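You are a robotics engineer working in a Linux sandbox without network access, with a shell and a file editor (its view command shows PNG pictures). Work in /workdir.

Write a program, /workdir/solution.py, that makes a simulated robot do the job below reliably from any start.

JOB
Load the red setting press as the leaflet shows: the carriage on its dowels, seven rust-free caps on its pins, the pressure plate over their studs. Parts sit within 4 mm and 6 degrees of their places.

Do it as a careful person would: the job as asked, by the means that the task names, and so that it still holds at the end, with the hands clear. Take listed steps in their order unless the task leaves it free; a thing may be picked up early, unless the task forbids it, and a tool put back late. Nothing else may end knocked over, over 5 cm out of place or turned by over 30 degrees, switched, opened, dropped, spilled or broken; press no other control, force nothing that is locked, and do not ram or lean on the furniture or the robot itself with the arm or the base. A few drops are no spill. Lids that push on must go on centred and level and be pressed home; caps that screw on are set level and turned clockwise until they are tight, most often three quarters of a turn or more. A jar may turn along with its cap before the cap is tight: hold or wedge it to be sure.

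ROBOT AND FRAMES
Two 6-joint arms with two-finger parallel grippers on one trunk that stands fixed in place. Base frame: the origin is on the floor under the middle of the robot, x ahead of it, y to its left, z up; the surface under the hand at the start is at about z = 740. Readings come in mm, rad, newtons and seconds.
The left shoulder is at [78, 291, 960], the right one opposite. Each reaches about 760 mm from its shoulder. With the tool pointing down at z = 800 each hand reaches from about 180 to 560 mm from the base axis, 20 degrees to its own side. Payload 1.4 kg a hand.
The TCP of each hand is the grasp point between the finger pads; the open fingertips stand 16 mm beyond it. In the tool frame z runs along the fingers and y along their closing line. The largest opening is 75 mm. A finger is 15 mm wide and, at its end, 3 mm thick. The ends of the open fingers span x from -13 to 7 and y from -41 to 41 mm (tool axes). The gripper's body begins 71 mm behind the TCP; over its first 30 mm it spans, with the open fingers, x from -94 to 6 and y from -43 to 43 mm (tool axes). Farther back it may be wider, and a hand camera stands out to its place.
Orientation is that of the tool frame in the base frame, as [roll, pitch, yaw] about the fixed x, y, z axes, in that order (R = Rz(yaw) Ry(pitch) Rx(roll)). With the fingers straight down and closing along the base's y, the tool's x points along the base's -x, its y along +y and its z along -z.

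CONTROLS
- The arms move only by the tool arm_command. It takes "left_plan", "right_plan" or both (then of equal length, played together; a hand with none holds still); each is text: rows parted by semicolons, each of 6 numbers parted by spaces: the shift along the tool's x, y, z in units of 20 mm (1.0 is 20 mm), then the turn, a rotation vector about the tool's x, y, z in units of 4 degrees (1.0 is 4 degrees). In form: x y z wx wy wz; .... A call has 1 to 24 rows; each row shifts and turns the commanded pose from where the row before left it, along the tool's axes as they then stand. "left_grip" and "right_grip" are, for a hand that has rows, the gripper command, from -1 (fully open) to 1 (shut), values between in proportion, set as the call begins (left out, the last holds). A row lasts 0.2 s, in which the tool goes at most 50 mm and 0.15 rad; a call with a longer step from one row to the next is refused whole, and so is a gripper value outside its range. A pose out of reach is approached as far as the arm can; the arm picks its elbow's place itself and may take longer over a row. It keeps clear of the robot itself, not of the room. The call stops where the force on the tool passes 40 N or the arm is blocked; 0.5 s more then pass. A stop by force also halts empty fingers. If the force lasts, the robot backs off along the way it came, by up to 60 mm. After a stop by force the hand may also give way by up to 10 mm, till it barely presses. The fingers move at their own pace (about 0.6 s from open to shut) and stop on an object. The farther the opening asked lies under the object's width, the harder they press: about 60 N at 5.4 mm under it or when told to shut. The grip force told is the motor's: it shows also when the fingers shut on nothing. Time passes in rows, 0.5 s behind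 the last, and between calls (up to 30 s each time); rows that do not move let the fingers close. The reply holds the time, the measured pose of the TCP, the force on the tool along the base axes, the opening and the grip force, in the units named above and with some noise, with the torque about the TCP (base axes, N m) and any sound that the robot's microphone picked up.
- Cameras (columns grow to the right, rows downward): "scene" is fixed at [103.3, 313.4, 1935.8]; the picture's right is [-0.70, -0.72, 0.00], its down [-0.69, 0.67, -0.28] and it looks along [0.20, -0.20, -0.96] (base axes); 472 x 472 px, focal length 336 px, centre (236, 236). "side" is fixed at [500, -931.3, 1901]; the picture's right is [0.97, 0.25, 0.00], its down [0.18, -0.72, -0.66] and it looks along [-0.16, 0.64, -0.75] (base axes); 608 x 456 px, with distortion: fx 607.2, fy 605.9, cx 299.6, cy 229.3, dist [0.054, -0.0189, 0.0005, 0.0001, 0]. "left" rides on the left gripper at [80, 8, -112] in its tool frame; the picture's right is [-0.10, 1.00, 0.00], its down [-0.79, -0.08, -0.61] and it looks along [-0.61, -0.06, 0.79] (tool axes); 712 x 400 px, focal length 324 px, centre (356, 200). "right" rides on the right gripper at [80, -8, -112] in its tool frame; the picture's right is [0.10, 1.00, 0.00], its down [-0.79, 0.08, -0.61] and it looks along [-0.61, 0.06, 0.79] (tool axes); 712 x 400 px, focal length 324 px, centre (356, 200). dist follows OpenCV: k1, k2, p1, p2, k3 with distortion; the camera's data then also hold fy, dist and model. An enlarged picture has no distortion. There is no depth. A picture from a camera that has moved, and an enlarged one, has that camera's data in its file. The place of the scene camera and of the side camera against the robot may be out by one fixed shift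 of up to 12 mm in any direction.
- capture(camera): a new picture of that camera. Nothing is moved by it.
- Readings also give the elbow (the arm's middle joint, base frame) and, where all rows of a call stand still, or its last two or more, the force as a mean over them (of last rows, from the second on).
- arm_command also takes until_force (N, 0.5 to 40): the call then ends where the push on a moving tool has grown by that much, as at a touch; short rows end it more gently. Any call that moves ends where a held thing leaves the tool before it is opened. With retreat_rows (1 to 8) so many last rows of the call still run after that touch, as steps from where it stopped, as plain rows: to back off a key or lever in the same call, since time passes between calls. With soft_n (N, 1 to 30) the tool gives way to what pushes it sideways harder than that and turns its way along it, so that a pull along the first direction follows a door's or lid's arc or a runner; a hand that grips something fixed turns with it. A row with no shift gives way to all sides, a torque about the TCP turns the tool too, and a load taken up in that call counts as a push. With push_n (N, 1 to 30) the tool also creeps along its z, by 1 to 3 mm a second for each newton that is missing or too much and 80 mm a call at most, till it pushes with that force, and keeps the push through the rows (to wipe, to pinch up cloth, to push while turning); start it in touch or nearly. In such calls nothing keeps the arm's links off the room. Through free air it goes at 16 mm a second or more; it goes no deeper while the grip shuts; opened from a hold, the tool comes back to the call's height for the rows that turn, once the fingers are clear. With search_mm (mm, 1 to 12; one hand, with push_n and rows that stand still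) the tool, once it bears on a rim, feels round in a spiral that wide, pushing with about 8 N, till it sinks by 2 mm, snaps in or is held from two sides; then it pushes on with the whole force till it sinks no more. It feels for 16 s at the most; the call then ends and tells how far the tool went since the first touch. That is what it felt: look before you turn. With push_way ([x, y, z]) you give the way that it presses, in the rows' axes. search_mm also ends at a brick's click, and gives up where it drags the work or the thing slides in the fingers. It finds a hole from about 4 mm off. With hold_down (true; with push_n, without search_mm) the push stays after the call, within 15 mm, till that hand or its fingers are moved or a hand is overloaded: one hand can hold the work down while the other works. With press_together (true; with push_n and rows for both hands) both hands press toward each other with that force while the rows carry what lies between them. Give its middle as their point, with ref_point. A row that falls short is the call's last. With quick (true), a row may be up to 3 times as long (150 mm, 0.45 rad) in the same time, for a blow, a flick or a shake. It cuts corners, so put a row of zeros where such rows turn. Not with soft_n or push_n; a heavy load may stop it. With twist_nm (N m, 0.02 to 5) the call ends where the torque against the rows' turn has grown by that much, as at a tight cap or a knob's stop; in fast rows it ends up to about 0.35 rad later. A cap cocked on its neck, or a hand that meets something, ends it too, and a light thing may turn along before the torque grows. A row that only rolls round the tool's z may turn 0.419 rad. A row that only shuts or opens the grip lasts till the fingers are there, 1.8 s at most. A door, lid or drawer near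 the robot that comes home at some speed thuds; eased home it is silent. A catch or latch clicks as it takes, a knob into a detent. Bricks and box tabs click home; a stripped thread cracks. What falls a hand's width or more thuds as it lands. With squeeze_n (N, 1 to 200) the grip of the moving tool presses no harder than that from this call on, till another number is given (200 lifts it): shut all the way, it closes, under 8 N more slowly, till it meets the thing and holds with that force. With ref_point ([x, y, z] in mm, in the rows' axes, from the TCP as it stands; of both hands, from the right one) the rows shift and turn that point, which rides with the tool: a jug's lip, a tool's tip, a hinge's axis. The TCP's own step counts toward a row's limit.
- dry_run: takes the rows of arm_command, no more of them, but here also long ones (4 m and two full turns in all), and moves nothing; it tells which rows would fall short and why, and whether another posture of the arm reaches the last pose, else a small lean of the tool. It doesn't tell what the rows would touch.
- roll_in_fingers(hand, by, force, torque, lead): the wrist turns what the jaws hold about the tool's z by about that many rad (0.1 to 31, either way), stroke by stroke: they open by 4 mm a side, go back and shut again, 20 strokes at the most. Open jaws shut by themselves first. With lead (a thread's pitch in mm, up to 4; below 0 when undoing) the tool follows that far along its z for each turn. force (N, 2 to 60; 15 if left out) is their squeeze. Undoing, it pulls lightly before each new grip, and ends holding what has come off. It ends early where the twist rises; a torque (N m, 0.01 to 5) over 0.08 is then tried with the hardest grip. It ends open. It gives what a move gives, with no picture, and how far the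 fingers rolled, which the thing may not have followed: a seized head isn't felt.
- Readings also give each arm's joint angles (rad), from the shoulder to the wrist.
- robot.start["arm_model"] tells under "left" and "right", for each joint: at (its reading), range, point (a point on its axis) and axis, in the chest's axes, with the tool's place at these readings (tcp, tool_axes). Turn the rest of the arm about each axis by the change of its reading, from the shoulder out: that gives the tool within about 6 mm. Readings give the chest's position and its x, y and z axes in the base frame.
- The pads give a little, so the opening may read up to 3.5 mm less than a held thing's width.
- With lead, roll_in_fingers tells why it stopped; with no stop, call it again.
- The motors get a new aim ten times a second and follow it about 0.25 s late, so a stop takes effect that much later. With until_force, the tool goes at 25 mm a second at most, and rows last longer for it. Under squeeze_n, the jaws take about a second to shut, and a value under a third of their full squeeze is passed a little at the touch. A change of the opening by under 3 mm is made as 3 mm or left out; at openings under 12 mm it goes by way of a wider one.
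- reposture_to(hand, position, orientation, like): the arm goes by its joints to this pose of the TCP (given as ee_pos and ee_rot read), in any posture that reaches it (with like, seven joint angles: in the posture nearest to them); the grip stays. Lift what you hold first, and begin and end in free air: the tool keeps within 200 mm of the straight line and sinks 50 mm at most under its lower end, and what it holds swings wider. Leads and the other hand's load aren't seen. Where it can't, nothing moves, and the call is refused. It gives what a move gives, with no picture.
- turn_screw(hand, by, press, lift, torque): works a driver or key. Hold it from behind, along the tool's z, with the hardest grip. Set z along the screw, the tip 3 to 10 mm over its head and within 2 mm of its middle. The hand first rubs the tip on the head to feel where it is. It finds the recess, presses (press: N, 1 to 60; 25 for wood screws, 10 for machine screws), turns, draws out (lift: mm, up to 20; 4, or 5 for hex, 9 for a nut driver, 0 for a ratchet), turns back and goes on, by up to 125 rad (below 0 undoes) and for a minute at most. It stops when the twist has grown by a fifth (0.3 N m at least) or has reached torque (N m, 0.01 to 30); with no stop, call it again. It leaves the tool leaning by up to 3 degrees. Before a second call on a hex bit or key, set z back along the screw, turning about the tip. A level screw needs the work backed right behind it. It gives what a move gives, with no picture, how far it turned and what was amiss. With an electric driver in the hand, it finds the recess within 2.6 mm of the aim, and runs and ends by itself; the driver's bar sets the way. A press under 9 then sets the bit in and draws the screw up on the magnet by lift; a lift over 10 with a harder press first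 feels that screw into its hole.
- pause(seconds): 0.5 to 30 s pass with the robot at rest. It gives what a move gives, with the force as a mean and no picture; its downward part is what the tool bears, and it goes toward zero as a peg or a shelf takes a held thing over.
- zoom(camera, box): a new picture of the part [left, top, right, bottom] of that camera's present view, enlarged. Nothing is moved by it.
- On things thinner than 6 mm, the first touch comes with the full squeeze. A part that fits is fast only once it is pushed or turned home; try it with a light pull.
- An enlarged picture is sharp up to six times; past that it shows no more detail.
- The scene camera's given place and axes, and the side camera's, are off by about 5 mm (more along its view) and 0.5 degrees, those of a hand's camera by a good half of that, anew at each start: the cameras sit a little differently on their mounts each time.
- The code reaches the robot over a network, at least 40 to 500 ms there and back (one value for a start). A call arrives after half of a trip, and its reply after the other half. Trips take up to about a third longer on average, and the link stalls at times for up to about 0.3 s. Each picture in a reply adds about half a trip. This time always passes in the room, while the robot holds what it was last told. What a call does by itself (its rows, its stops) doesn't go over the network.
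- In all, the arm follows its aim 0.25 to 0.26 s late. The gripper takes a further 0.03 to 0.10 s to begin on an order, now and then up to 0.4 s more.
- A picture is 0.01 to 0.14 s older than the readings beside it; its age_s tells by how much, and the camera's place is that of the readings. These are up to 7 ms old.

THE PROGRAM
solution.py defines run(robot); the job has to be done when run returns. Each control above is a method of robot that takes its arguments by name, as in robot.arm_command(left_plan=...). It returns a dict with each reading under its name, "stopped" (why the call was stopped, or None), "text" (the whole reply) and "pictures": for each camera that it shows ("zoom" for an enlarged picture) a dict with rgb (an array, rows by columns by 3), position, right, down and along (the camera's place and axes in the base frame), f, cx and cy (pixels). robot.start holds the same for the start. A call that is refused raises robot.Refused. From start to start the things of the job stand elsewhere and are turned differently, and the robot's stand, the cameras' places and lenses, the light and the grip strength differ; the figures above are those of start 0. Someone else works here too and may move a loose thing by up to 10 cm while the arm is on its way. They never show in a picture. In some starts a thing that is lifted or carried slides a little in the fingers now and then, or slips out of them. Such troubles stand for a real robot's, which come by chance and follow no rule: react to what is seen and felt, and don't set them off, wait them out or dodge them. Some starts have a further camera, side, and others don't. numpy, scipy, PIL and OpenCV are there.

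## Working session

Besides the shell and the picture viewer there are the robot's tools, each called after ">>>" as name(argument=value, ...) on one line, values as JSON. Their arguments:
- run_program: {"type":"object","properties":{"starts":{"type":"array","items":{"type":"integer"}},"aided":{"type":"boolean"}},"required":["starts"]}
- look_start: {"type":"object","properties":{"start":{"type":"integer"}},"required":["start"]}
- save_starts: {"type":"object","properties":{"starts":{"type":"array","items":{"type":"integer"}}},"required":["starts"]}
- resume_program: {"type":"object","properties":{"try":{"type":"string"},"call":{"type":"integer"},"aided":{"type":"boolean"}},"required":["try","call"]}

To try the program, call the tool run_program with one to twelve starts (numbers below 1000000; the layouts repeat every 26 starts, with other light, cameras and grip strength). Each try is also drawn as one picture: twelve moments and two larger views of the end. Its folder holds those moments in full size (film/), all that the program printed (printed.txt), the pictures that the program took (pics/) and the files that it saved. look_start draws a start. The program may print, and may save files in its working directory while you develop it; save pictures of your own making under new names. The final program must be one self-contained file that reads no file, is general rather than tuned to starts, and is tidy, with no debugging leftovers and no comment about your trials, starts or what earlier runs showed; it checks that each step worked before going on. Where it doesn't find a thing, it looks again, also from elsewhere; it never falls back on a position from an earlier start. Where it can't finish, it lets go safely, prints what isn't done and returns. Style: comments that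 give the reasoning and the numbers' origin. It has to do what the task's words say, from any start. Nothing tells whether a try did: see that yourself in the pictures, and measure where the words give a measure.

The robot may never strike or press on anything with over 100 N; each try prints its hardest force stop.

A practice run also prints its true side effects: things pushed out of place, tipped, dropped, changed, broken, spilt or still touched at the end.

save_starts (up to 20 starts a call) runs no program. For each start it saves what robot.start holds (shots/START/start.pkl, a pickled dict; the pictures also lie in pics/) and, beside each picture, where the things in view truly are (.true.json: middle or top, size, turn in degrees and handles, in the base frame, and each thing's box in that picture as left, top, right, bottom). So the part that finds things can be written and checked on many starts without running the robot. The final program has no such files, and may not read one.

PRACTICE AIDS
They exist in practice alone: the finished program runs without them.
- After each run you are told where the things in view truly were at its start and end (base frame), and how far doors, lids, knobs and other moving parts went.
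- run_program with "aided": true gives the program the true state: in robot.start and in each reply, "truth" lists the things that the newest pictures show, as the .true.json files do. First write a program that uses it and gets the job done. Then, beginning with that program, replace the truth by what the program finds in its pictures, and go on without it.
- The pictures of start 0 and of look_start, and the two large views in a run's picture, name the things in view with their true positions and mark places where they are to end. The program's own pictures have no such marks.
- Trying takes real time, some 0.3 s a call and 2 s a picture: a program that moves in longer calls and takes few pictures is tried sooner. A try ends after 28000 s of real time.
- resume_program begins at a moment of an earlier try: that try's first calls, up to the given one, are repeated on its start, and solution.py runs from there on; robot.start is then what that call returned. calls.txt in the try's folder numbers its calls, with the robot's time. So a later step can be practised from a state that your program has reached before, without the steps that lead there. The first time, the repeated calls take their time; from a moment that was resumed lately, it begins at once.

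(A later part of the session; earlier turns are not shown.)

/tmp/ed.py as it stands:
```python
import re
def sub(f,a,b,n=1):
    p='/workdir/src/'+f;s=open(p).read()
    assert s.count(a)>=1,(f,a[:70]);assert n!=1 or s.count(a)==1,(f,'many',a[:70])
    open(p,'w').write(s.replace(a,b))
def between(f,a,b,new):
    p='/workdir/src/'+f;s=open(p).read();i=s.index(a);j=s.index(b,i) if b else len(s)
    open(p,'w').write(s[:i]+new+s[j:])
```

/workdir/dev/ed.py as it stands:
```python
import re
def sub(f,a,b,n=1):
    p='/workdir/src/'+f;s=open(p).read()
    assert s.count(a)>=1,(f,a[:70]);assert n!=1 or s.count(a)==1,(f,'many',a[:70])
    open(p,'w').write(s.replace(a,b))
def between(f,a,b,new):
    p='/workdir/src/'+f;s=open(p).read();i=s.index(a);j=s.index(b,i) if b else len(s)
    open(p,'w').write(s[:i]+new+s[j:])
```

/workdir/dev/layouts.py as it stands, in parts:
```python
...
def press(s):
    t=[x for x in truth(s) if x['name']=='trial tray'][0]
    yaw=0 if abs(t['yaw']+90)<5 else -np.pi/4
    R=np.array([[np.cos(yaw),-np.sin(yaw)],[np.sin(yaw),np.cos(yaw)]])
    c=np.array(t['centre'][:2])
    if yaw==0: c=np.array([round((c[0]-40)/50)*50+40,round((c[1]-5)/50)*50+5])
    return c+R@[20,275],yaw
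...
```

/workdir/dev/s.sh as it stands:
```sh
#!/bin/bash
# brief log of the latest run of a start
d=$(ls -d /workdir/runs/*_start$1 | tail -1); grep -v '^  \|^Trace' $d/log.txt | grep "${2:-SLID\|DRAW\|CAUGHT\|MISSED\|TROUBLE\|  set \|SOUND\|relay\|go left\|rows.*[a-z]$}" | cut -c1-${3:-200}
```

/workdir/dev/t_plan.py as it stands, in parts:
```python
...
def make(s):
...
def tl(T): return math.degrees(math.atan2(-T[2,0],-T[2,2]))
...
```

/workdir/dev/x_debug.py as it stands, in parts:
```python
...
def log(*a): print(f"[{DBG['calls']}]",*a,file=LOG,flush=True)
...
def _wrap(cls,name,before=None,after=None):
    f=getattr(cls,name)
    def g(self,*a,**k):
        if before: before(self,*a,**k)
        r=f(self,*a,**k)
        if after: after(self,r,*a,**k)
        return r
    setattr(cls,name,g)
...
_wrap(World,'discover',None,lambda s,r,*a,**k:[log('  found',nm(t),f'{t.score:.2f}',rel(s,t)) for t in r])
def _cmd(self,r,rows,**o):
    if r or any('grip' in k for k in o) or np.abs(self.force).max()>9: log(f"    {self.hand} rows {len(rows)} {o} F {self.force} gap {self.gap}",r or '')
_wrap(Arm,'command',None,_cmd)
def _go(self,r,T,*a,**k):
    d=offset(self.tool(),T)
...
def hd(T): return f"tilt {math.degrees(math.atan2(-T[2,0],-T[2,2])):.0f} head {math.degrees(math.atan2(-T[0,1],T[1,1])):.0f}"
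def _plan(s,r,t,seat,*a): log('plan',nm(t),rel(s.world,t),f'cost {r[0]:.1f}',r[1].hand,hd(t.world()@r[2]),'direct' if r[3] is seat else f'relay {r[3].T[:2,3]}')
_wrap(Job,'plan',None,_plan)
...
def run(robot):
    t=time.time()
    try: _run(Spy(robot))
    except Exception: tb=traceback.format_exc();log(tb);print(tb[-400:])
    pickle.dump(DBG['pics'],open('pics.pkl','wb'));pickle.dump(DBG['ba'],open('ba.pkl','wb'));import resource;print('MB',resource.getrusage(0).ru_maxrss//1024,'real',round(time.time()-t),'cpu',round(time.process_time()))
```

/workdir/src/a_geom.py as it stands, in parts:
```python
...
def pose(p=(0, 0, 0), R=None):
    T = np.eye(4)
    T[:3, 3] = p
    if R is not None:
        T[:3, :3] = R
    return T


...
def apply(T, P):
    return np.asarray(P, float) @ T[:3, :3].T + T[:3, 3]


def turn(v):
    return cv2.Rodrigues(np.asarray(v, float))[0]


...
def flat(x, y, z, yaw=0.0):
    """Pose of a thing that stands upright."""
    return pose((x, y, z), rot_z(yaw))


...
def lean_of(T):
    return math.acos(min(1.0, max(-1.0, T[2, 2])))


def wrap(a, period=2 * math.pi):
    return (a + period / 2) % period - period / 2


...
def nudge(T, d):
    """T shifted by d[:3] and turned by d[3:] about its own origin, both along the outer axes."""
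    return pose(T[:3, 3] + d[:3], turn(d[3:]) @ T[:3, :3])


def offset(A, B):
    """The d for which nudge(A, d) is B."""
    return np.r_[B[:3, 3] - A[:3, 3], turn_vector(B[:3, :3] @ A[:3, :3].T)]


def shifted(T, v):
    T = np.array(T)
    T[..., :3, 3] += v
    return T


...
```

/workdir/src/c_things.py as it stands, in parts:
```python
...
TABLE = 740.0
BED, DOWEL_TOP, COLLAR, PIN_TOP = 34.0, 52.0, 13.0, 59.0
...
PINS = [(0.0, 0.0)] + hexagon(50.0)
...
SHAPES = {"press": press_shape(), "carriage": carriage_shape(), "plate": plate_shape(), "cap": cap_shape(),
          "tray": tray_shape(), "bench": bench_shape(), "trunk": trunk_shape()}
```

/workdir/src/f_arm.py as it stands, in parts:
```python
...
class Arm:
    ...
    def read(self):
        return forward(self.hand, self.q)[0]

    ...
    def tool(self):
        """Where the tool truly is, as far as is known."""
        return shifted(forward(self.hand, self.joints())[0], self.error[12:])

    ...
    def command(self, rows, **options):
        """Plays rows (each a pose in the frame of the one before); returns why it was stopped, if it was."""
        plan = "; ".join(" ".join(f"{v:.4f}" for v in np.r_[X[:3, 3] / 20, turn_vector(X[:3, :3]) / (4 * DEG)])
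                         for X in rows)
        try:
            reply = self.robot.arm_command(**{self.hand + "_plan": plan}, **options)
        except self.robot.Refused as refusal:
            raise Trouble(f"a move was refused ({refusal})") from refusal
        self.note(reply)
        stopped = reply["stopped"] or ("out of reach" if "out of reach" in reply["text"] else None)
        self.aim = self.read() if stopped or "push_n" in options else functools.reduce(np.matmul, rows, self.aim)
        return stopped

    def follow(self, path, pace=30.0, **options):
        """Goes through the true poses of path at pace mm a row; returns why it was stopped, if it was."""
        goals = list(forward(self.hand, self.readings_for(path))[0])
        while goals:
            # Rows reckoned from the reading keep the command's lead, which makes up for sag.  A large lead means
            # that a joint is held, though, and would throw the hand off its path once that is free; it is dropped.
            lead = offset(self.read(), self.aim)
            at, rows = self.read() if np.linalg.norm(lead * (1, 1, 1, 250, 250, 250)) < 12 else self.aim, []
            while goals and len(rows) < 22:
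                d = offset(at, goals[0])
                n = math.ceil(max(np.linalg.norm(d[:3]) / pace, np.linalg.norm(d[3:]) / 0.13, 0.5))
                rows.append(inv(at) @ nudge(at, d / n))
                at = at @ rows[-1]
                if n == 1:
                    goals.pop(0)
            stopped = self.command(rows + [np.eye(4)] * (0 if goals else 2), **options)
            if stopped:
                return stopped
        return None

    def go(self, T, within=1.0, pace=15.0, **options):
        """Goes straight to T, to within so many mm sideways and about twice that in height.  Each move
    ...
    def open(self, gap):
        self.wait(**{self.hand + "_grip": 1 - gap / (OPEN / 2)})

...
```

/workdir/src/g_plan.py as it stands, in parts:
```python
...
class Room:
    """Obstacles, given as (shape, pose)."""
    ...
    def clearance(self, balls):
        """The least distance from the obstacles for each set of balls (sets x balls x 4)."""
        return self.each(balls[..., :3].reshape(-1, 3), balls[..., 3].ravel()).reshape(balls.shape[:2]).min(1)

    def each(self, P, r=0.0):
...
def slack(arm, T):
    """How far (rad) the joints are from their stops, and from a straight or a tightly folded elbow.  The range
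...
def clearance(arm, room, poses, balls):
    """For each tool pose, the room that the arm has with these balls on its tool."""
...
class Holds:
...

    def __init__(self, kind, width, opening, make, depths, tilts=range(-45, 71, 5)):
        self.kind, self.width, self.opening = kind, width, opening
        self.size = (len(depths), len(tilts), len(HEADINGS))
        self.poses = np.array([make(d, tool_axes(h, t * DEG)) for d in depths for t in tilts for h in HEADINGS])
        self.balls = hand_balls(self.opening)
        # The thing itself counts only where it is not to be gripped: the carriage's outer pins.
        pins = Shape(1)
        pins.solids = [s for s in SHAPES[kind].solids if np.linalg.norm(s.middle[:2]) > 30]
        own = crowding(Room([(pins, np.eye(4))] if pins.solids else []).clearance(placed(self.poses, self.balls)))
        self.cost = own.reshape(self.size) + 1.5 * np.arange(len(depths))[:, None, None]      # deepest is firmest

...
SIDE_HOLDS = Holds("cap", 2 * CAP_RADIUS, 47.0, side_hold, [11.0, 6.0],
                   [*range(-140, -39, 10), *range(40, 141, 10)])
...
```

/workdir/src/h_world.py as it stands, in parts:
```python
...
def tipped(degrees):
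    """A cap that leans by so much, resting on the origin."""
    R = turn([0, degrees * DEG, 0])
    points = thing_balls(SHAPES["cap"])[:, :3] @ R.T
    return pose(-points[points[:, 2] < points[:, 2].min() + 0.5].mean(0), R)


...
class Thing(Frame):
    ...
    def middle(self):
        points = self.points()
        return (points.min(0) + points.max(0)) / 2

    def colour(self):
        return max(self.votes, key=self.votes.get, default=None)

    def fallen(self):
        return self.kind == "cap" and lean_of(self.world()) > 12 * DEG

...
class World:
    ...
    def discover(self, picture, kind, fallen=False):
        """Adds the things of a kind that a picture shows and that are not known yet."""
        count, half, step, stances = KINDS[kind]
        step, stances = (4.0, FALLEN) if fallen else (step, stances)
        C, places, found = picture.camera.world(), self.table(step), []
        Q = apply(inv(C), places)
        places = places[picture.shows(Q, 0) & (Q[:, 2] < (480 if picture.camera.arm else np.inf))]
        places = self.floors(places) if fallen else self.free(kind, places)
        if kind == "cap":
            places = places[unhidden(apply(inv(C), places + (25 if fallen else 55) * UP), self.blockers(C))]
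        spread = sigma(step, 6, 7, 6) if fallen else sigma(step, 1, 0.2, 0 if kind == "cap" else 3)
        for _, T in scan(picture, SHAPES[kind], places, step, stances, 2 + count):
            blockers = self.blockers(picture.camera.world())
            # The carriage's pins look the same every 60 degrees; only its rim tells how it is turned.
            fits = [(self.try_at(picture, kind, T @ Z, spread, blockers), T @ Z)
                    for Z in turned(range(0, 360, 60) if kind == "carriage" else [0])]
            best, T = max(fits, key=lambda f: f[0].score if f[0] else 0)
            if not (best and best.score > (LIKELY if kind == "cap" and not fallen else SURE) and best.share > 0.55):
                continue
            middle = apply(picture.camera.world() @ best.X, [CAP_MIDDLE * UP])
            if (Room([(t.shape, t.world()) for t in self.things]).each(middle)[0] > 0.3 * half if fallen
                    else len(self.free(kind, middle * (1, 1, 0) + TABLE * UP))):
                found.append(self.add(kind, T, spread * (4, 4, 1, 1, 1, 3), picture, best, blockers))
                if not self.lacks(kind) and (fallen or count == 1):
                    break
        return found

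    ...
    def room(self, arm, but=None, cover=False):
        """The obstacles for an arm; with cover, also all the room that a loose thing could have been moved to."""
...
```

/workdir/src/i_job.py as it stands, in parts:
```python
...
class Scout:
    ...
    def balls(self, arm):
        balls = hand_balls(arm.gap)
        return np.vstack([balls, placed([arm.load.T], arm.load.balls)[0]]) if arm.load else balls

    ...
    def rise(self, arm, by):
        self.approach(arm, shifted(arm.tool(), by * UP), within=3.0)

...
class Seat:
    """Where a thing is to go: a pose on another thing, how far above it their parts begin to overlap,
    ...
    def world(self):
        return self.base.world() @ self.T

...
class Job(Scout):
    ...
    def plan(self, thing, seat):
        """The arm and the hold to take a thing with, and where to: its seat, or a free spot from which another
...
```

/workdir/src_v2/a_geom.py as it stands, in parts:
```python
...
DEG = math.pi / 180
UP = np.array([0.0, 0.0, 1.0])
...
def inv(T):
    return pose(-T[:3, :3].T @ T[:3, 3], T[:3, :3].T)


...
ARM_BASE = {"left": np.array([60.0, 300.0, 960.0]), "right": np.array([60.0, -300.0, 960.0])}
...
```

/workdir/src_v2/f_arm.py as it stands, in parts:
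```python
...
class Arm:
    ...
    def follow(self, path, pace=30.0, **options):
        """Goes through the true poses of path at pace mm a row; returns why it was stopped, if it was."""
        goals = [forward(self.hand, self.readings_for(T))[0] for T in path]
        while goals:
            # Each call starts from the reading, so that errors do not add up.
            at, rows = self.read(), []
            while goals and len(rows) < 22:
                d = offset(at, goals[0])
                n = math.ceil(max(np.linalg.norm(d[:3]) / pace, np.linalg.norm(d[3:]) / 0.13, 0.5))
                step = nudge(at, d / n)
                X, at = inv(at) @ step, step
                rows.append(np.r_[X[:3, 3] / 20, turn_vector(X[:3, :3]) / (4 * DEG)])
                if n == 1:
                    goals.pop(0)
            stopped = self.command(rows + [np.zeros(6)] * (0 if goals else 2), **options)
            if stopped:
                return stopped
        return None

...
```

```bash
cd /workdir && sed -i 's/else sigma(step, 1, 0.2, 0 if kind == "cap" else 3)/else sigma(step, 0.5, 0.1, 0 if kind == "cap" else 3)/' src/h_world.py && cat > dev/t_fall.py <<'E'
exec(open('/workdir/dev/t_plan.py').read().split("if __name__")[0])
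def trial(s,rng):
    j=make(s);w=j.world
    car=[t for t in w.things if t.kind=='carriage'][0];car.T=w.press.T@pose((0,0,BED));car.seated=True
    caps=[t for t in w.things if t.kind=='cap' and t.colour()!='rusty'];t=caps[rng.integers(len(caps))]
    others=Room([(o.shape,o.world()) for o in w.things if o is not t]+[(SHAPES['bench'],shifted(w.press.T,-2*UP))]);p0=t.T[:3,3].copy()
    for _ in range(200):
        a=rng.uniform(0,6.3);T=flat(*(p0[:2]+rng.uniform(30,60)*np.array([np.cos(a),np.sin(a)])+rng.normal(0,10,2)),TABLE,a+rng.normal(0,.4))@tipped(90)
        if others.each(apply(T,t.balls[:,:3])).min()>0 and apply(inv(w.press.T),T[:3,3])[0]>-215: break
    else: return
    t.T=T;seat=Seat(car,pose((*PINS[0],COLLAR)),46,92.);txt='';t0=time.time()
    base=min(ARM_BASE.values(),key=lambda b:np.linalg.norm(b-T[:3,3]));v=(t.middle()-base)[:2]
    where=f"{s} at {apply(inv(w.press.T),t.middle())[:2].round()} r{np.linalg.norm(v):.0f} dir {wrap(math.atan2(T[1,2],T[0,2])-math.atan2(v[1],v[0]))/DEG:.0f}"
    for _ in range(5):
        c,a,H,G,goal=j.plan(t,seat)
        if not a: txt+=' INF';break
        txt+=f" {a.hand[0].upper()}{'side' if H is SIDE_HOLDS else 'end'}{tl(t.T@G):.0f}:{c:.0f}"
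        t.T=goal.world()
        if goal is seat: break
    print(where,txt,f'{time.time()-t0:.0f}s',flush=True)
rng=np.random.default_rng(int(sys.argv[1]))
for _ in range(int(sys.argv[2])): trial(rng.integers(26),rng)
E
(python3 dev/t_fall.py 1 20 & python3 dev/t_fall.py 2 20; wait)
```

```text
12 at [ -39. -390.] r406 dir -95  Rend-20:4 1s
21 at [-105. -186.] r356 dir -139  INF 1s
6 at [-194.  -16.] r400 dir 83  Rend-20:4 1s
14 at [ 171. -259.] r620 dir -164  Rside40:17 Rend35:0 30s
15 at [ 206. -409.] r606 dir -47  Rside40:36 Lend-30:4 31s
8 at [-236. -147.] r325 dir 100  Rside30:40 Rend-20:10 28s
9 at [  25. -177.] r433 dir -22  INF 1s
15 at [-216. -200.] r221 dir 175  Rside-10:33 Rend-35:6 34s
21 at [ 170. -216.] r613 dir 96  INF 1s
17 at [  99. -499.] r377 dir -73  Rside0:22 Rend30:0 8s
10 at [-162.  -98.] r248 dir 143  Lside30:28 Lend20:0 23s
8 at [  13. -460.] r410 dir -164  Rend50:9 1s
14 at [-219. -205.] r258 dir -165  Rend-30:6 1s
12 at [ -46. -174.] r449 dir 156  Lend50:9 1s
15 at [-227. -145.] r250 dir 130  Lside10:37 Lend-20:4 33s
6 at [ 142. -196.] r643 dir 160  INF 0s
22 at [-171.   29.] r297 dir 145  Lend50:9 1s
21 at [ -83. -177.] r369 dir -143  Lend45:12 1s
25 at [  81. -452.] r427 dir -17  Rside10:29 Rend-25:4 29s
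10 at [-196.  -24.] r177 dir -131  Lside-20:33 Lend-30:4 26s
8 at [-180. -358.] r227 dir -98  Rend-30:5 1s
17 at [ -85. -482.] r214 dir -87  Rside10:39 Rend-25:6 31s
5 at [ 212. -356.] r646 dir -24  Rend-20:13 1s
4 at [-226.  -82.] r198 dir -170  Lside-10:36 Lend-30:4 27s
3 at [ 203. -390.] r601 dir -43  Rside30:35 Rend-20:7 32s
12 at [-155. -195.] r344 dir -124  Rend-20:14 8s
22 at [-208. -143.] r232 dir 65  Lside-0:35 Lend-35:4 33s
11 at [ 204. -221.] r602 dir -61  INF 1s
15 at [-145.   89.] r308 dir 96  Lside40:24 Lend25:0 8s
21 at [ 129. -181.] r561 dir 4  INF 1s
4 at [ -17. -386.] r425 dir -99  Rside20:31 Rend-20:5 30s
22 at [-135. -342.] r211 dir 138  INF 2s
1 at [ -30. -508.] r422 dir -101  Rside10:29 Rend-20:4 22s
1 at [  77. -459.] r523 dir -3  Rside20:32 Rend-20:5 29s
17 at [-122. -417.] r144 dir -146  INF 1s
20 at [ -51. -446.] r346 dir -32  Rend-20:7 1s
17 at [-181. -251.] r104 dir 176  INF 1s
22 at [-140. -129.] r287 dir 18  Lside-10:40 Lend-35:4 23s
25 at [-231. -214.] r244 dir 95  Lside-20:39 Lend-35:5 19s
24 at [-146.  -27.] r322 dir 15  Lend-20:11 1s
```

```bash
cd /workdir && cat > /tmp/e3.py <<'E'
exec(open('/workdir/dev/ed.py').read())
sub('g_plan.py','tilts=range(-45, 71, 5)','tilts=range(-45, 91, 5)')
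p='/workdir/dev/x_debug.py';s=open(p).read()
s=s.replace("""f'cost {r[0]:.1f}',r[1].hand,hd(t.world()@r[2]),'direct' if r[3] is seat else f'relay {r[3].T[:2,3]}')""","""f'cost {r[0]:.1f}',*([r.arm.hand,'SIDE'*(r.holds is SIDE_HOLDS),hd(t.world()@r.hold),'direct' if r.goal is seat else f'relay {r.goal.T[:2,3]} lean {lean_of(r.goal.T)/DEG:.0f}'] if r.arm else []))""")
s=s.replace("def _cmd(self,r,rows,**o):\n","def _cmd(self,r,rows,**o):\n    ld=offset(self.read(),self.aim);n=np.linalg.norm(ld*(1,1,1,250,250,250));DBG.setdefault('lead',[]).append(n)\n    if n>12: log('    LEAD',ld[:3],ld[3:]/DEG,self.q/DEG)\n")
s=s.replace("import resource;print(","log('lead pct',np.percentile(DBG.get('lead',[0]),[50,90,99,100]));import resource;print(")
open(p,'w').write(s)
E
python3 /tmp/e3.py; sed -i 's/SLID\\|DRAW/LEAD\\|lead pct\\|SLID\\|DRAW/' dev/s.sh; cat > dev/x_drop.py <<'E'

# ---- forced test: the first two caps are dropped askew
DROPS=[2];_chk=Job.check_load
def _drop(s,a):
    t=a.load
    if t.kind=='cap' and DROPS[0] and not t.fallen() and not getattr(t,'dropped',0) and not DBG.get('cool'):
        DROPS[0]-=1;t.dropped=1;DBG['cool']=1;rng=np.random.default_rng(int(abs(a.read()[0,3])*10))
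        for _ in range(30):
            ang=rng.uniform(0,6.3);T=nudge(a.tool(),np.r_[0,0,-rng.uniform(20,50),.45*np.cos(ang),.45*np.sin(ang),0])
            if slack(a,T)>.05 and clearance(a,s.world.room(a),[T],s.balls(a))[0]>8: break
        else: return _chk(s,a)
        log('FORCED DROP');a.go(T,3);a.open(40);a.open(0);s.rise(a,40)
    return _chk(s,a)
Job.check_load=_drop
_wrap(Job,'release',None,lambda s,r,a,seat: seat.depth and DBG.update(cool=0))
E
dev/build.sh dev/x_debug.py dev/x_drop.py
```

```text
1892 solution.py
```

>>> run_program(starts=[182,184,186,190,194,202], aided=true)

```text
start 182: the program ran to its end; ended at 1334 s after 474 calls; force stops 0; side effects: none; picture: runs/022_start182/film.png
truly, at the start (base frame, mm): setting carriage middle [296.0, 318.0, 769.0], turned -109.0 degrees; blue datum cap middle [350.0, -358.0, 779.0], turned -175.0 degrees; olive trial cap middle [370.0, -148.0, 779.0], turned 72.0 degrees; bright trial cap middle [221.0, -303.0, 779.0], turned 175.0 degrees; olive trial cap middle [271.0, -67.0, 779.0], turned 29.0 degrees; bright trial cap middle [578.0, -237.0, 779.0], turned 65.0 degrees; olive trial cap middle [262.0, -403.0, 779.0], turned -65.0 degrees; bright trial cap middle [247.0, -148.0, 779.0], turned -43.0 degrees; pressure plate middle [501.0, 421.0, 758.0], turned 63.0 degrees; corroded trial cap middle [358.0, -213.0, 785.0], turned -90.0 degrees; trial tray middle [390.0, -245.0, 755.0], turned -90.0 degrees
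truly, at the end (base frame, mm): setting carriage middle [405.0, 30.0, 803.0], turned -90.0 degrees; blue datum cap middle [404.0, 29.0, 826.0], turned -56.0 degrees; olive trial cap middle [404.0, -20.0, 826.0], turned -10.0 degrees; bright trial cap middle [221.0, -303.0, 779.0], turned 175.0 degrees; olive trial cap middle [206.0, -60.0, 64.0], turned 117.0 degrees; bright trial cap middle [578.0, -237.0, 779.0], turned 65.0 degrees; olive trial cap middle [447.0, 54.0, 826.0], turned -87.0 degrees; bright trial cap middle [247.0, -148.0, 779.0], turned -43.0 degrees; pressure plate middle [501.0, 421.0, 758.0], turned 63.0 degrees
Stopped: no such cap is to be seen. Not in place: the olive cap of pin 3, the bright cap of pin 6, the bright cap of pin 2, the bright cap of pin 4, the pressure plate.
MB 407 real 1171 cpu 591

start 184: the program ran to its end; ended at 1145 s after 553 calls; force stops 1, the hardest at 40 N; side effects: none; picture: runs/022_start184/film.png
truly, at the start (base frame, mm): setting carriage middle [304.0, 259.0, 769.0], turned -157.0 degrees; blue datum cap middle [501.0, -191.0, 779.0], turned -64.0 degrees; olive trial cap middle [261.0, -117.0, 779.0], turned -140.0 degrees; bright trial cap middle [605.0, -293.0, 779.0], turned -49.0 degrees; olive trial cap middle [216.0, -215.0, 779.0], turned -179.0 degrees; bright trial cap middle [253.0, -454.0, 779.0], turned 112.0 degrees; olive trial cap middle [457.0, -416.0, 779.0], turned 162.0 degrees; bright trial cap middle [348.0, -192.0, 779.0], turned -25.0 degrees; pressure plate middle [540.0, 307.0, 758.0], turned 125.0 degrees; corroded trial cap middle [359.0, -263.0, 785.0], turned -90.0 degrees; trial tray middle [390.0, -295.0, 755.0], turned -90.0 degrees
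truly, at the end (base frame, mm): setting carriage middle [405.0, -20.0, 803.0], turned -90.0 degrees; blue datum cap middle [404.0, -20.0, 826.0], turned -164.0 degrees; olive trial cap middle [363.0, 5.0, 826.0], turned -153.0 degrees; bright trial cap middle [447.0, -46.0, 826.0], turned -18.0 degrees; olive trial cap middle [405.0, -70.0, 826.0], turned -139.0 degrees; bright trial cap middle [404.0, 29.0, 826.0], turned 103.0 degrees; olive trial cap middle [447.0, 4.0, 826.0], turned -117.0 degrees; bright trial cap middle [362.0, -46.0, 826.0], turned -120.0 degrees; pressure plate middle [405.0, -20.0, 867.0], turned 90.0 degrees
The press is loaded.
MB 327 real 916 cpu 377

start 186: the program ran to its end; ended at 530 s after 256 calls; force stops 0; side effects: sp cap5 is still touched; picture: runs/022_start186/film.png
truly, at the start (base frame, mm): setting carriage middle [383.0, 650.0, 769.0], turned 109.0 degrees; blue datum cap middle [410.0, -29.0, 785.0], turned -132.0 degrees; olive trial cap middle [289.0, 129.0, 779.0], turned -91.0 degrees; bright trial cap middle [293.0, 185.0, 779.0], turned 2.0 degrees; olive trial cap middle [659.0, 64.0, 779.0], turned -117.0 degrees; bright trial cap middle [314.0, -125.0, 779.0], turned 177.0 degrees; olive trial cap middle [631.0, -55.0, 779.0], turned 33.0 degrees; bright trial cap middle [427.0, -158.0, 779.0], turned -114.0 degrees; pressure plate middle [571.0, 607.0, 758.0], turned -90.0 degrees; laundry crate middle [450.0, -445.0, 775.0], turned -90.0 degrees; corroded trial cap middle [408.0, 37.0, 785.0], turned -90.0 degrees; trial tray middle [440.0, 5.0, 755.0], turned -90.0 degrees
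truly, at the end (base frame, mm): setting carriage middle [455.0, 280.0, 803.0], turned -90.0 degrees; blue datum cap middle [456.0, 281.0, 826.0], turned -89.0 degrees; olive trial cap middle [384.0, 99.0, 758.0], turned -81.0 degrees; bright trial cap middle [293.0, 185.0, 779.0], turned 2.0 degrees; olive trial cap middle [499.0, 305.0, 826.0], turned -78.0 degrees; bright trial cap middle [314.0, -125.0, 779.0], turned 177.0 degrees; olive trial cap middle [625.0, -56.0, 870.0], turned 33.0 degrees; bright trial cap middle [427.0, -158.0, 779.0], turned -114.0 degrees; pressure plate middle [571.0, 607.0, 758.0], turned -90.0 degrees; trial tray middle [441.0, 4.0, 755.0], turned -90.0 degrees; corroded trial cap middle [409.0, 36.0, 785.0], turned -90.0 degrees; calculator middle [820.0, -30.0, 750.0], turned -78.0 degrees; two-way radio middle [840.0, -170.0, 832.0], turned -105.0 degrees; laundry crate middle [450.0, -445.0, 775.0], turned -90.0 degrees
urn_vector
    return Rotation.from_matrix(R).as_rotvec()
           ~~~~~~~~~~~~~~~~~~~~^^^
  File "scipy/spatial/transform/_rotation.pyx", line 1143, in scipy.spatial.transform._rotation.Rotation.from_matrix
ValueError: Non-positive determinant (left-handed or null coordinate frame) in rotation matrix 0: [[ 8.4e+12  1.1e+13 -1.4e+13]
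 [ 1.1e+13  1.5e+13 -1.8e+13]
 [-1.4e+13 -1.8e+13  2.2e+13]].

MB 325 real 600 cpu 252

start 190: the program ran to its end; ended at 226 s after 103 calls; force stops 0; side effects: none; picture: runs/022_start190/film.png
truly, at the start (base frame, mm): setting carriage middle [361.0, 502.0, 769.0], turned -67.0 degrees; blue datum cap middle [646.0, -207.0, 779.0], turned 55.0 degrees; olive trial cap middle [332.0, -261.0, 779.0], turned 131.0 degrees; bright trial cap middle [535.0, -294.0, 779.0], turned 144.0 degrees; olive trial cap middle [329.0, 146.0, 779.0], turned -51.0 degrees; bright trial cap middle [291.0, -41.0, 779.0], turned 111.0 degrees; olive trial cap middle [284.0, 24.0, 779.0], turned 7.0 degrees; bright trial cap middle [279.0, -153.0, 779.0], turned -134.0 degrees; pressure plate middle [578.0, 381.0, 758.0], turned -111.0 degrees; corroded trial cap middle [408.0, -113.0, 785.0], turned -90.0 degrees; trial tray middle [440.0, -145.0, 755.0], turned -90.0 degrees
truly, at the end (base frame, mm): setting carriage middle [456.0, 130.0, 803.0], turned -90.0 degrees; blue datum cap middle [720.0, -183.0, 759.0], turned 89.0 degrees; olive trial cap middle [332.0, -261.0, 779.0], turned 131.0 degrees; bright trial cap middle [535.0, -294.0, 779.0], turned 144.0 degrees; olive trial cap middle [329.0, 146.0, 779.0], turned -51.0 degrees; bright trial cap middle [291.0, -41.0, 779.0], turned 111.0 degrees; olive trial cap middle [284.0, 24.0, 779.0], turned 7.0 degrees; bright trial cap middle [279.0, -153.0, 779.0], turned -134.0 degrees; pressure plate middle [578.0, 381.0, 758.0], turned -111.0 degrees; two-way radio middle [840.0, -320.0, 832.0], turned -105.0 degrees; calculator middle [821.0, -180.0, 750.0], turned -78.0 degrees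; trial tray middle [440.0, -145.0, 755.0], turned -90.0 degrees; corroded trial cap middle [408.0, -113.0, 785.0], turned -90.0 degrees
urn_vector
    return Rotation.from_matrix(R).as_rotvec()
           ~~~~~~~~~~~~~~~~~~~~^^^
  File "scipy/spatial/transform/_rotation.pyx", line 1143, in scipy.spatial.transform._rotation.Rotation.from_matrix
ValueError: Non-positive determinant (left-handed or null coordinate frame) in rotation matrix 0: [[ 1.2e+47  3.4e+47 -2.8e+47]
 [ 4.1e+47  1.1e+48 -9.4e+47]
 [-3.9e+47 -1.1e+48  8.9e+47]].

MB 337 real 187 cpu 47

start 194: the program ran to its end; ended at 924 s after 297 calls; force stops 0; side effects: none; picture: runs/022_start194/film.png
truly, at the start (base frame, mm): setting carriage middle [414.0, 392.0, 769.0], turned -4.0 degrees; blue datum cap middle [585.0, -325.0, 779.0], turned -69.0 degrees; olive trial cap middle [345.0, -55.0, 779.0], turned 41.0 degrees; bright trial cap middle [522.0, -351.0, 779.0], turned -89.0 degrees; olive trial cap middle [467.0, -230.0, 785.0], turned -89.0 degrees; bright trial cap middle [517.0, -89.0, 779.0], turned 112.0 degrees; olive trial cap middle [394.0, -315.0, 779.0], turned -118.0 degrees; bright trial cap middle [713.0, -121.0, 779.0], turned -109.0 degrees; pressure plate middle [610.0, 357.0, 758.0], turned -74.0 degrees; laundry crate middle [500.0, -645.0, 775.0], turned -90.0 degrees; corroded trial cap middle [466.0, -167.0, 785.0], turned -89.0 degrees; trial tray middle [498.0, -198.0, 755.0], turned -89.0 degrees
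truly, at the end (base frame, mm): setting carriage middle [506.0, 80.0, 803.0], turned -90.0 degrees; blue datum cap middle [549.0, -289.0, 758.0], turned -93.0 degrees; olive trial cap middle [345.0, -55.0, 779.0], turned 41.0 degrees; bright trial cap middle [522.0, -351.0, 779.0], turned -89.0 degrees; olive trial cap middle [467.0, -230.0, 785.0], turned -89.0 degrees; bright trial cap middle [517.0, -89.0, 779.0], turned 112.0 degrees; olive trial cap middle [394.0, -315.0, 779.0], turned -118.0 degrees; bright trial cap middle [713.0, -121.0, 779.0], turned -109.0 degrees; pressure plate middle [610.0, 357.0, 758.0], turned -74.0 degrees
Stopped: no such cap is to be seen. Not in place: the blue cap of pin 0, the olive cap of pin 1, the olive cap of pin 5, the olive cap of pin 3, the bright cap of pin 6, the bright cap of pin 2, the bright cap of pin 4, the pressure plate.
MB 343 real 592 cpu 211

start 202: the program ran to its end; ended at 317 s after 137 calls; force stops 0; side effects: none; picture: runs/022_start202/film.png
truly, at the start (base frame, mm): setting carriage middle [348.0, 533.0, 769.0], turned 53.0 degrees; blue datum cap middle [613.0, -209.0, 779.0], turned -24.0 degrees; olive trial cap middle [294.0, 252.0, 779.0], turned -156.0 degrees; bright trial cap middle [431.0, -204.0, 779.0], turned 133.0 degrees; olive trial cap middle [642.0, -37.0, 779.0], turned -137.0 degrees; bright trial cap middle [295.0, 110.0, 779.0], turned 159.0 degrees; olive trial cap middle [360.0, -254.0, 779.0], turned -25.0 degrees; bright trial cap middle [690.0, -118.0, 779.0], turned 81.0 degrees; pressure plate middle [567.0, 501.0, 758.0], turned -48.0 degrees; laundry crate middle [450.0, -545.0, 775.0], turned -90.0 degrees; corroded trial cap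 middle [408.0, -63.0, 785.0], turned -90.0 degrees; trial tray middle [440.0, -95.0, 755.0], turned -90.0 degrees
truly, at the end (base frame, mm): setting carriage middle [456.0, 180.0, 803.0], turned -90.0 degrees; blue datum cap middle [648.0, -81.0, 758.0], turned -122.0 degrees; olive trial cap middle [294.0, 252.0, 779.0], turned -156.0 degrees; bright trial cap middle [431.0, -204.0, 779.0], turned 133.0 degrees; olive trial cap middle [642.0, -36.0, 779.0], turned -137.0 degrees; bright trial cap middle [295.0, 110.0, 779.0], turned 159.0 degrees; olive trial cap middle [360.0, -254.0, 779.0], turned -25.0 degrees; bright trial cap middle [692.0, -119.0, 779.0], turned 82.0 degrees; pressure plate middle [567.0, 501.0, 758.0], turned -48.0 degrees
Stopped: there is no hold for the cap. Not in place: the blue cap of pin 0, the olive cap of pin 1, the olive cap of pin 5, the olive cap of pin 3, the bright cap of pin 6, the bright cap of pin 2, the bright cap of pin 4, the pressure plate.
MB 331 real 322 cpu 116
```

```bash
cd /workdir && cat > /tmp/e3.py <<'E'
exec(open('/workdir/dev/ed.py').read())
f='f_arm.py'
between(f,'        """Plays rows (each','        try:','''        """Plays rows (shift and turn along the tool's axes); returns why it was stopped, if it was."""
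        plan = "; ".join(" ".join(f"{v:.4f}" for v in np.r_[row[:3] / 20, row[3:] / (4 * DEG)]) for row in rows)
''')
sub(f,'''        self.aim = self.read() if stopped or "push_n" in options else functools.reduce(np.matmul, rows, self.aim)
''','''        for row in rows:
            self.aim = self.aim @ pose(row[:3], turn(row[3:]))
        if stopped or "push_n" in options:
            self.aim = self.read()
''')
sub(f,'''                rows.append(inv(at) @ nudge(at, d / n))
                at = at @ rows[-1]
''','''                rows.append((d.reshape(2, 3) @ at[:3, :3]).ravel() / n)
                at = nudge(at, d / n)
''')
sub(f,'[np.eye(4)]','[np.zeros(6)]',0)
E
python3 /tmp/e3.py; for s in 182 184 186 190 194 202; do echo == $s; dev/s.sh $s 'LEAD\|lead pct\|FORCED\|TROUBLE\|found.*lean [1-9][0-9]\|SIDE\|relay\|rows.*[a-z]$\|plan.*lean [1-9][0-9]' 170| uniq -f1 | awk '!s[substr($0,index($0," "),34)]++' | head -24; done
```

```text
== 182
[99] FORCED DROP
[104] TROUBLE the cap has slipped out
[107]   found blue26 0.92 [-118.6 -377.7   13.2] yaw -41.1 lean 86.1
[107] plan blue26 [-118.6 -377.7   13.2] yaw -41.1 lean 86.1 cost 4.1 right  tilt -11 head -44 direct
[110] plan blue26 [-118.  -377.6   15.3] yaw 8.9 lean 87.9 cost 4.3 right  tilt -13 head -44 direct
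[295]   found brigh27 0.73 [-65.3 -81.7  53.4] yaw -89.2 lean 107.6
[442]   found brigh30 0.75 [ -32.7 -296.7   61.2] yaw 1.9 lean 103.3
[471] TROUBLE no such cap is to be seen
[474] lead pct [ 3.4  7.6  9.3 10.1]
== 184
[121] FORCED DROP
[125] TROUBLE the cap has slipped out
[245]   found olive24 0.95 [-209.9  -13.9   16.5] yaw 20.9 lean 89.0
[245] plan olive24 [-209.9  -13.9   16.5] yaw 20.9 lean 89.0 cost 40.4 left SIDE tilt -19 head 8 relay [-43.1 212. ] lean 90
[249] plan olive24 [-210.3  -14.7   18.4] yaw 63.4 lean 88.8 cost 23.3 left SIDE tilt -19 head 8 relay [-162.  510.] lean 0
[261]     left rows 5 {'left_grip': 1.0} F [-0.3  1.4  3.7] gap 35.0 stopped in row 1 (left hand): the force on the tool passed its limit at 40 N (the readings are from a
[263] TROUBLE the cap does not show in the fingers
[298]   found olive25 0.95 [-210.1  -12.9   17.2] yaw 27.6 lean 88.8
[298] plan olive25 [-210.1  -12.9   17.2] yaw 27.6 lean 88.8 cost 22.8 left SIDE tilt -19 head 8 relay [108. 585.] lean 0
[302] plan olive25 [-210.3  -13.6   18.5] yaw 70.8 lean 89.0 cost 23.4 left SIDE tilt -19 head 9 relay [108. 585.] lean 0
[323]     left rows 9 {'until_force': 15.0} F [1.  1.4 4.4] gap 35.0 stopped in row 7 (left hand): the force on the tool changed by as much as was asked; the commanded po
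[340] TROUBLE the cap does not go onto its seat
[345]     left rows 24 {'until_force': 15.0} F [-0.1 -1.8  1.7] gap 35.0 stopped in row 20 (left hand): the force on the tool changed by as much as was asked; the command
[352]   found olive27 0.82 [102.7 585.4  13.5] yaw 75.0 lean 88.5
[352] plan olive27 [102.7 585.4  13.5] yaw 75.0 lean 88.5 cost 5.7 left  tilt -28 head 156 direct
[354] plan olive27 [102.8 585.7  13.4] yaw 75.3 lean 88.4 cost 5.7 left  tilt -28 head 156 direct
[521] TROUBLE the plate is not where it was
[553] lead pct [ 5.1  8.6 10.6 11.7]
== 186
[71] FORCED DROP
[75] TROUBLE the cap has slipped out
[110]   found blue24 0.81 [-122.4 -202.3   59.5] yaw 105.3 lean 117.7
[110] plan blue24 [-122.4 -202.3   59.5] yaw 105.3 lean 117.7 cost 31.6 left SIDE tilt 2 head -77 relay [-157.8  337.3] lean 90
[114] plan blue24 [-120.9 -208.    63.8] yaw 110.0 lean 119.0 cost 31.1 left SIDE tilt 1 head -82 relay [-172.8  292.3] lean 90
[139] plan blue24 [-173.1  294.7   19.5] yaw -126.8 lean 91.2 cost 6.1 left  tilt -21 head -30 direct
[142] plan blue24 [-173.1  295.    19.6] yaw -125.3 lean 91.0 cost 5.9 left  tilt -21 head -30 direct
[246]     LEAD [4.9 0.9 7.1] [ 0.9 -1.7  0.3] [21.8 43.  75.5  7.8  6.8 -3.2]
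[247]     LEAD [4.6 1.5 8.1] [ 0.8 -1.7  0. ] [21.8 43.  75.4  7.8  6.8 -3.3]
[248]     LEAD [4.6 1.5 8. ] [ 0.8 -1.7  0. ] [21.8 43.  75.4  7.8  6.8 -3.3]
[249]     LEAD [4.6 1.4 8. ] [ 0.8 -1.7  0. ] [21.9 43.  75.4  7.8  6.8 -3.3]
[250]     LEAD [4.6 1.4 7.9] [ 0.8 -1.7  0. ] [21.9 43.  75.4  7.9  6.8 -3.3]
[251]     LEAD [4.6 1.4 7.8] [ 0.8 -1.7  0. ] [21.9 43.  75.4  7.9  6.8 -3.3]
[253]     LEAD [4.6 1.3 7.7] [ 0.8 -1.7  0. ] [21.9 43.  75.4  7.9  6.8 -3.3]
[255]     LEAD [4.6 1.3 7.6] [ 0.8 -1.7  0. ] [21.9 43.  75.4  7.9  6.8 -3.3]
[256] lead pct [ 2.9  9.  12.3 12.3]
== 190
[53]     LEAD [ 7.3 -3.3  3.6] [-0.6 -1.9 -0.2] [-25.   33.9 100.4  25.5   8.8 -24.3]
[58]     LEAD [ 7.6 -4.   1.7] [-0.5 -2.1 -0.1] [-24.9  34.1 100.4  25.5   8.7 -24.2]
[89]     LEAD [5.1 2.6 7.6] [ 0.3 -1.8  0.1] [ 8.8 46.5 59.3 32.1  0.4  1.4]
[89] FORCED DROP
[90]     LEAD [4.9 2.9 9.9] [ 0.6 -2.2  0.2] [  3.9  38.2  96.4 -15.6  14.3  11.2]
[91]     LEAD [4.9 3.  9.8] [ 0.6 -2.2  0.2] [  3.9  38.1  96.4 -15.6  14.4  11.2]
[94]     LEAD [4.9 3.  9.7] [ 0.6 -2.2  0.2] [  3.9  38.1  96.4 -15.6  14.4  11.2]
[96]     LEAD [4.9 3.1 9.7] [ 0.6 -2.2  0.2] [  3.9  38.1  96.4 -15.6  14.4  11.2]
[99]     LEAD [4.9 3.1 9.6] [ 0.6 -2.2  0.2] [  3.9  38.1  96.4 -15.6  14.3  11.2]
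[102]     LEAD [-1538940.4 -4325368.2  3558207.8] [ 0.4 -0.1  0.2] [  4.   34.2  92.8 -10.2  14.3  11.2]
[102] TROUBLE the cap has slipped out
[103] lead pct [      6.4      15.  5808441.2 5808441.3]
== 194
[32] TROUBLE the carriage is not where it was
[53]     LEAD [ 5.7 -5.1  5.6] [-0.7 -1.6 -0.1] [-28.6  44.9  75.4  38.2  10.6 -29.2]
[58]     LEAD [ 5.9 -3.9  6.9] [-0.6 -1.7  0.2] [-28.7  45.   75.4  38.4  10.7 -29. ]
[61]     LEAD [ 5.3 -4.5  7.2] [-0.6 -1.7  0.1] [-28.6  45.1  75.3  38.5  10.5 -29. ]
[72]     LEAD [ 7.  -4.3  3.7] [-0.6 -1.9 -0. ] [-28.5  46.8  76.9  35.3  10.7 -29.2]
[103] FORCED DROP
[107] TROUBLE the cap has slipped out
[129]   found brigh25 0.78 [  89.4 -283.4   43.3] yaw -86.0 lean 96.1
[294] TROUBLE no such cap is to be seen
[297] lead pct [ 2.7  8.8 12.5 12.7]
== 202
[89]     LEAD [ 4.8 -0.   8.8] [ 0.3 -1.8  0.1] [  7.9  32.4  85.   15.5   8.6 -12.5]
[91] FORCED DROP
[95] TROUBLE the cap has slipped out
[99]   found blue24 0.78 [ 221.8 -292.1   25. ] yaw -96.8 lean 97.1
[99] plan blue24 [ 221.8 -292.1   25. ] yaw -96.8 lean 97.1 cost 35.5 right SIDE tilt 27 head -39 relay [ 149.7 -414.2] lean 90
[101] plan blue24 [ 227.5 -286.6   18.4] yaw -117.3 lean 90.9 cost inf
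[101] TROUBLE there is no hold for the cap
[103] plan blue24 [ 227.8 -286.5   18.1] yaw -118.8 lean 90.7 cost inf
[106] plan blue24 [ 228.  -286.3   17.8] yaw -120.4 lean 90.4 cost inf
[108] plan blue24 [ 228.1 -286.3   17.7] yaw -120.9 lean 90.3 cost inf
[112] plan blue24 [ 228.1 -286.2   17.6] yaw -121.2 lean 90.2 cost inf
[114] plan blue24 [ 228.2 -286.2   17.5] yaw -121.5 lean 90.2 cost inf
[118] plan blue24 [ 228.2 -286.2   17.4] yaw -121.7 lean 90.1 cost inf
[120] plan blue24 [ 228.3 -286.2   17.4] yaw -121.6 lean 90.1 cost inf
[126] plan blue24 [ 228.3 -286.2   17.3] yaw -121.5 lean 90.1 cost inf
[137] lead pct [ 2.9  9.  11.3 12.7]
```

```bash
cd /workdir && awk -F'[][]' '($2>=244 && $2<=266) || ($2>=298 && $2<=352)' runs/022_start184/log.txt | cut -c1-210 | head -70
```

```text
[245]   found olive24 0.95 [-209.9  -13.9   16.5] yaw 20.9 lean 89.0
[245] plan olive24 [-209.9  -13.9   16.5] yaw 20.9 lean 89.0 cost 40.4 left SIDE tilt -19 head 8 relay [-43.1 212. ] lean 90
[249]   pic84 left press12:0.81/0.3/2 carri14:0.85/0.6/2 blue18:0.82/0.8/1 rusty19:0.78/0.5/0 olive21:0.77/0.7/0 olive22:0.82/0.8/2 olive24:0.86/1.0/4 | no:  
[249] inspected olive24 True [-210.3  -14.7   18.4] yaw 63.4 lean 88.8 TRUE olive  [235.0, -29.0, 758.0] y97.0 t90
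[249] plan olive24 [-210.3  -14.7   18.4] yaw 63.4 lean 88.8 cost 23.3 left SIDE tilt -19 head 8 relay [-162.  510.] lean 0
[249] take olive24
[250]     left rows 5 {'left_grip': -0.2533333333333334} F [-0.8  0.9 -0.6] gap 46.9 
[252]   pic85 left rusty19:0.79/0.6/0 brigh23:0.93/0.4/3 olive24:0.90/0.8/4 | no: pre:0.82/0.1/3 car:0.87/0.1/1 
[255]   pic86 left rusty19:0.83/0.5/0 olive24:0.83/0.9/2 | no: pre:0.87/0.1/2 
[256]     left rows 5 {'until_force': 15.0} F [-1.4  1.6  9.3] gap 46.7 
[257]   pic87 left rusty19:0.86/0.2/0 olive24:0.76/1.0/2 | no: pre:0.80/0.1/1 
[258]     left rows 3 {} F [-1.2  1.2 16.5] gap 46.7 
[259]     left rows 3 {} F [-1.8  0.9 21.7] gap 46.5 
[260]     left rows 3 {} F [-2.9  0.4 26.2] gap 46.2 
[261]     left rows 5 {'left_grip': 1.0} F [-0.3  1.4  3.7] gap 35.0 stopped in row 1 (left hand): the force on the tool passed its limit at 40 N (the readings are from after the stop); the commanded pose is no
[263]   pic88 left rusty19:0.81/0.7/2 brigh23:0.93/0.3/0 | no: cap:0.28/0.9/9 cap:0.46/0.8/4 pre:0.84/0.1/3 car:0.86/0.1/2 
[263] TROUBLE the cap does not show in the fingers
[298]   found olive25 0.95 [-210.1  -12.9   17.2] yaw 27.6 lean 88.8
[298] plan olive25 [-210.1  -12.9   17.2] yaw 27.6 lean 88.8 cost 22.8 left SIDE tilt -19 head 8 relay [108. 585.] lean 0
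[302]   pic109 left press12:0.85/0.3/1 carri14:0.86/0.6/2 blue18:0.83/0.8/1 rusty19:0.79/0.5/0 olive21:0.87/0.2/1 olive22:0.82/0.8/1 olive25:0.87/1.0/3 | no:  
[302] inspected olive25 True [-210.3  -13.6   18.5] yaw 70.8 lean 89.0 TRUE olive  [235.0, -27.0, 758.0] y98.0 t90
[302] plan olive25 [-210.3  -13.6   18.5] yaw 70.8 lean 89.0 cost 23.4 left SIDE tilt -19 head 9 relay [108. 585.] lean 0
[302] take olive25
[303]     left rows 5 {'left_grip': -0.2533333333333334} F [ 0.1  0.  -0.2] gap 47.1 
[305]   pic110 left rusty19:0.83/0.6/0 brigh23:0.93/0.4/2 olive25:0.91/0.8/2 | no: pre:0.84/0.1/2 car:0.89/0.1/1 
[307]   pic111 left rusty19:0.83/0.5/0 olive25:0.84/0.9/2 | no: pre:0.88/0.1/1 
[309]   pic112 left rusty19:0.86/0.2/1 olive25:0.76/1.0/2 | no: pre:0.82/0.1/2 
[310]     left rows 3 {} F [-1.3  1.1 21.9] gap 46.7 
[311]     left rows 3 {} F [-2.3  2.  24. ] gap 46.7 
[312]     left rows 3 {} F [-2.2  1.8 27.6] gap 46.7 
[313]     left rows 3 {} F [-3.1  3.  29.6] gap 46.7 
[314]     left rows 5 {'left_grip': 1.0} F [-3.3  2.4 25.6] gap 35.0 
[317]   pic113 left olive25:0.84/0.8/1 rusty19:0.82/0.7/2 brigh23:0.93/0.4/1 | no: pre:0.86/0.1/3 car:0.87/0.1/2 
[317] set_down olive25
[322]   pic114 left olive25:0.87/0.8/0 press12:0.92/0.5/5 plate15:0.62/0.3/1 | no:  
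[323]     left rows 9 {'until_force': 15.0} F [1.  1.4 4.4] gap 35.0 stopped in row 7 (left hand): the force on the tool changed by as much as was asked; the commanded pose now lies on the row's line, as far al
[323]     go left [ -0.4   1.4 -17.1] [ 0.5 -0.8 -0.4] F [1.  1.4 4.4]
[323] CAUGHT
[324]   pic115 left olive25:0.87/0.8/0 press12:0.94/0.5/6 plate15:0.78/1.0/3 | no:  
[329]   pic116 left olive25:0.85/0.8/0 press12:0.94/0.6/4 plate15:0.65/0.4/1 | no:  
[330]     left rows 9 {'until_force': 15.0} F [-0.1 -1.2  0.9] gap 35.0 stopped in row 7 (left hand): the force on the tool changed by as much as was asked; the commanded pose now lies on the row's line, as far
[330]     go left [  0.1   1.  -15. ] [ 0.4 -1.9 -0.4] F [-0.1 -1.2  0.9]
[330] CAUGHT
[331]   pic117 left olive25:0.86/0.8/0 press12:0.94/0.5/2 plate15:0.77/1.0/2 | no:  
[336]   pic118 left olive25:0.85/0.8/0 press12:0.94/0.6/1 plate15:0.64/0.4/1 | no:  
[337]     left rows 9 {'until_force': 15.0} F [-0.6 -2.8  2.1] gap 35.0 stopped in row 7 (left hand): the force on the tool changed by as much as was asked; the commanded pose now lies on the row's line, as far
[337]     go left [ -1.2  -0.4 -14.7] [ 0.1 -1.7 -0.6] F [-0.6 -2.8  2.1]
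[337] CAUGHT
[338]   pic119 left olive25:0.87/0.8/0 press12:0.94/0.5/5 plate15:0.78/1.0/2 | no:  
[340] TROUBLE the cap does not go onto its seat
[344]   pic120 left olive25:0.89/0.8/0 press12:0.94/0.6/1 plate15:0.64/0.4/0 | no:  
[345]     left rows 24 {'until_force': 15.0} F [-0.1 -1.8  1.7] gap 35.0 stopped in row 20 (left hand): the force on the tool changed by as much as was asked; the commanded pose now lies on the row's line, as f
[346]     left rows 5 {'left_grip': -0.2533333333333334} F [0.5 1.5 3.4] gap 46.9 
[347]   pic121 left press12:0.94/0.3/2 | no: pla:0.45/1.0/9 cap:0.35/0.9/3 MISSED plate15 olive25
[347]   found plate26 0.75 [ 72.7 282.3  -0.6] yaw 38.6 lean 0.2
[352]   pic122 left  | no:  
[352]   found olive27 0.82 [102.7 585.4  13.5] yaw 75.0 lean 88.5
[352] plan olive27 [102.7 585.4  13.5] yaw 75.0 lean 88.5 cost 5.7 left  tilt -28 head 156 direct
```

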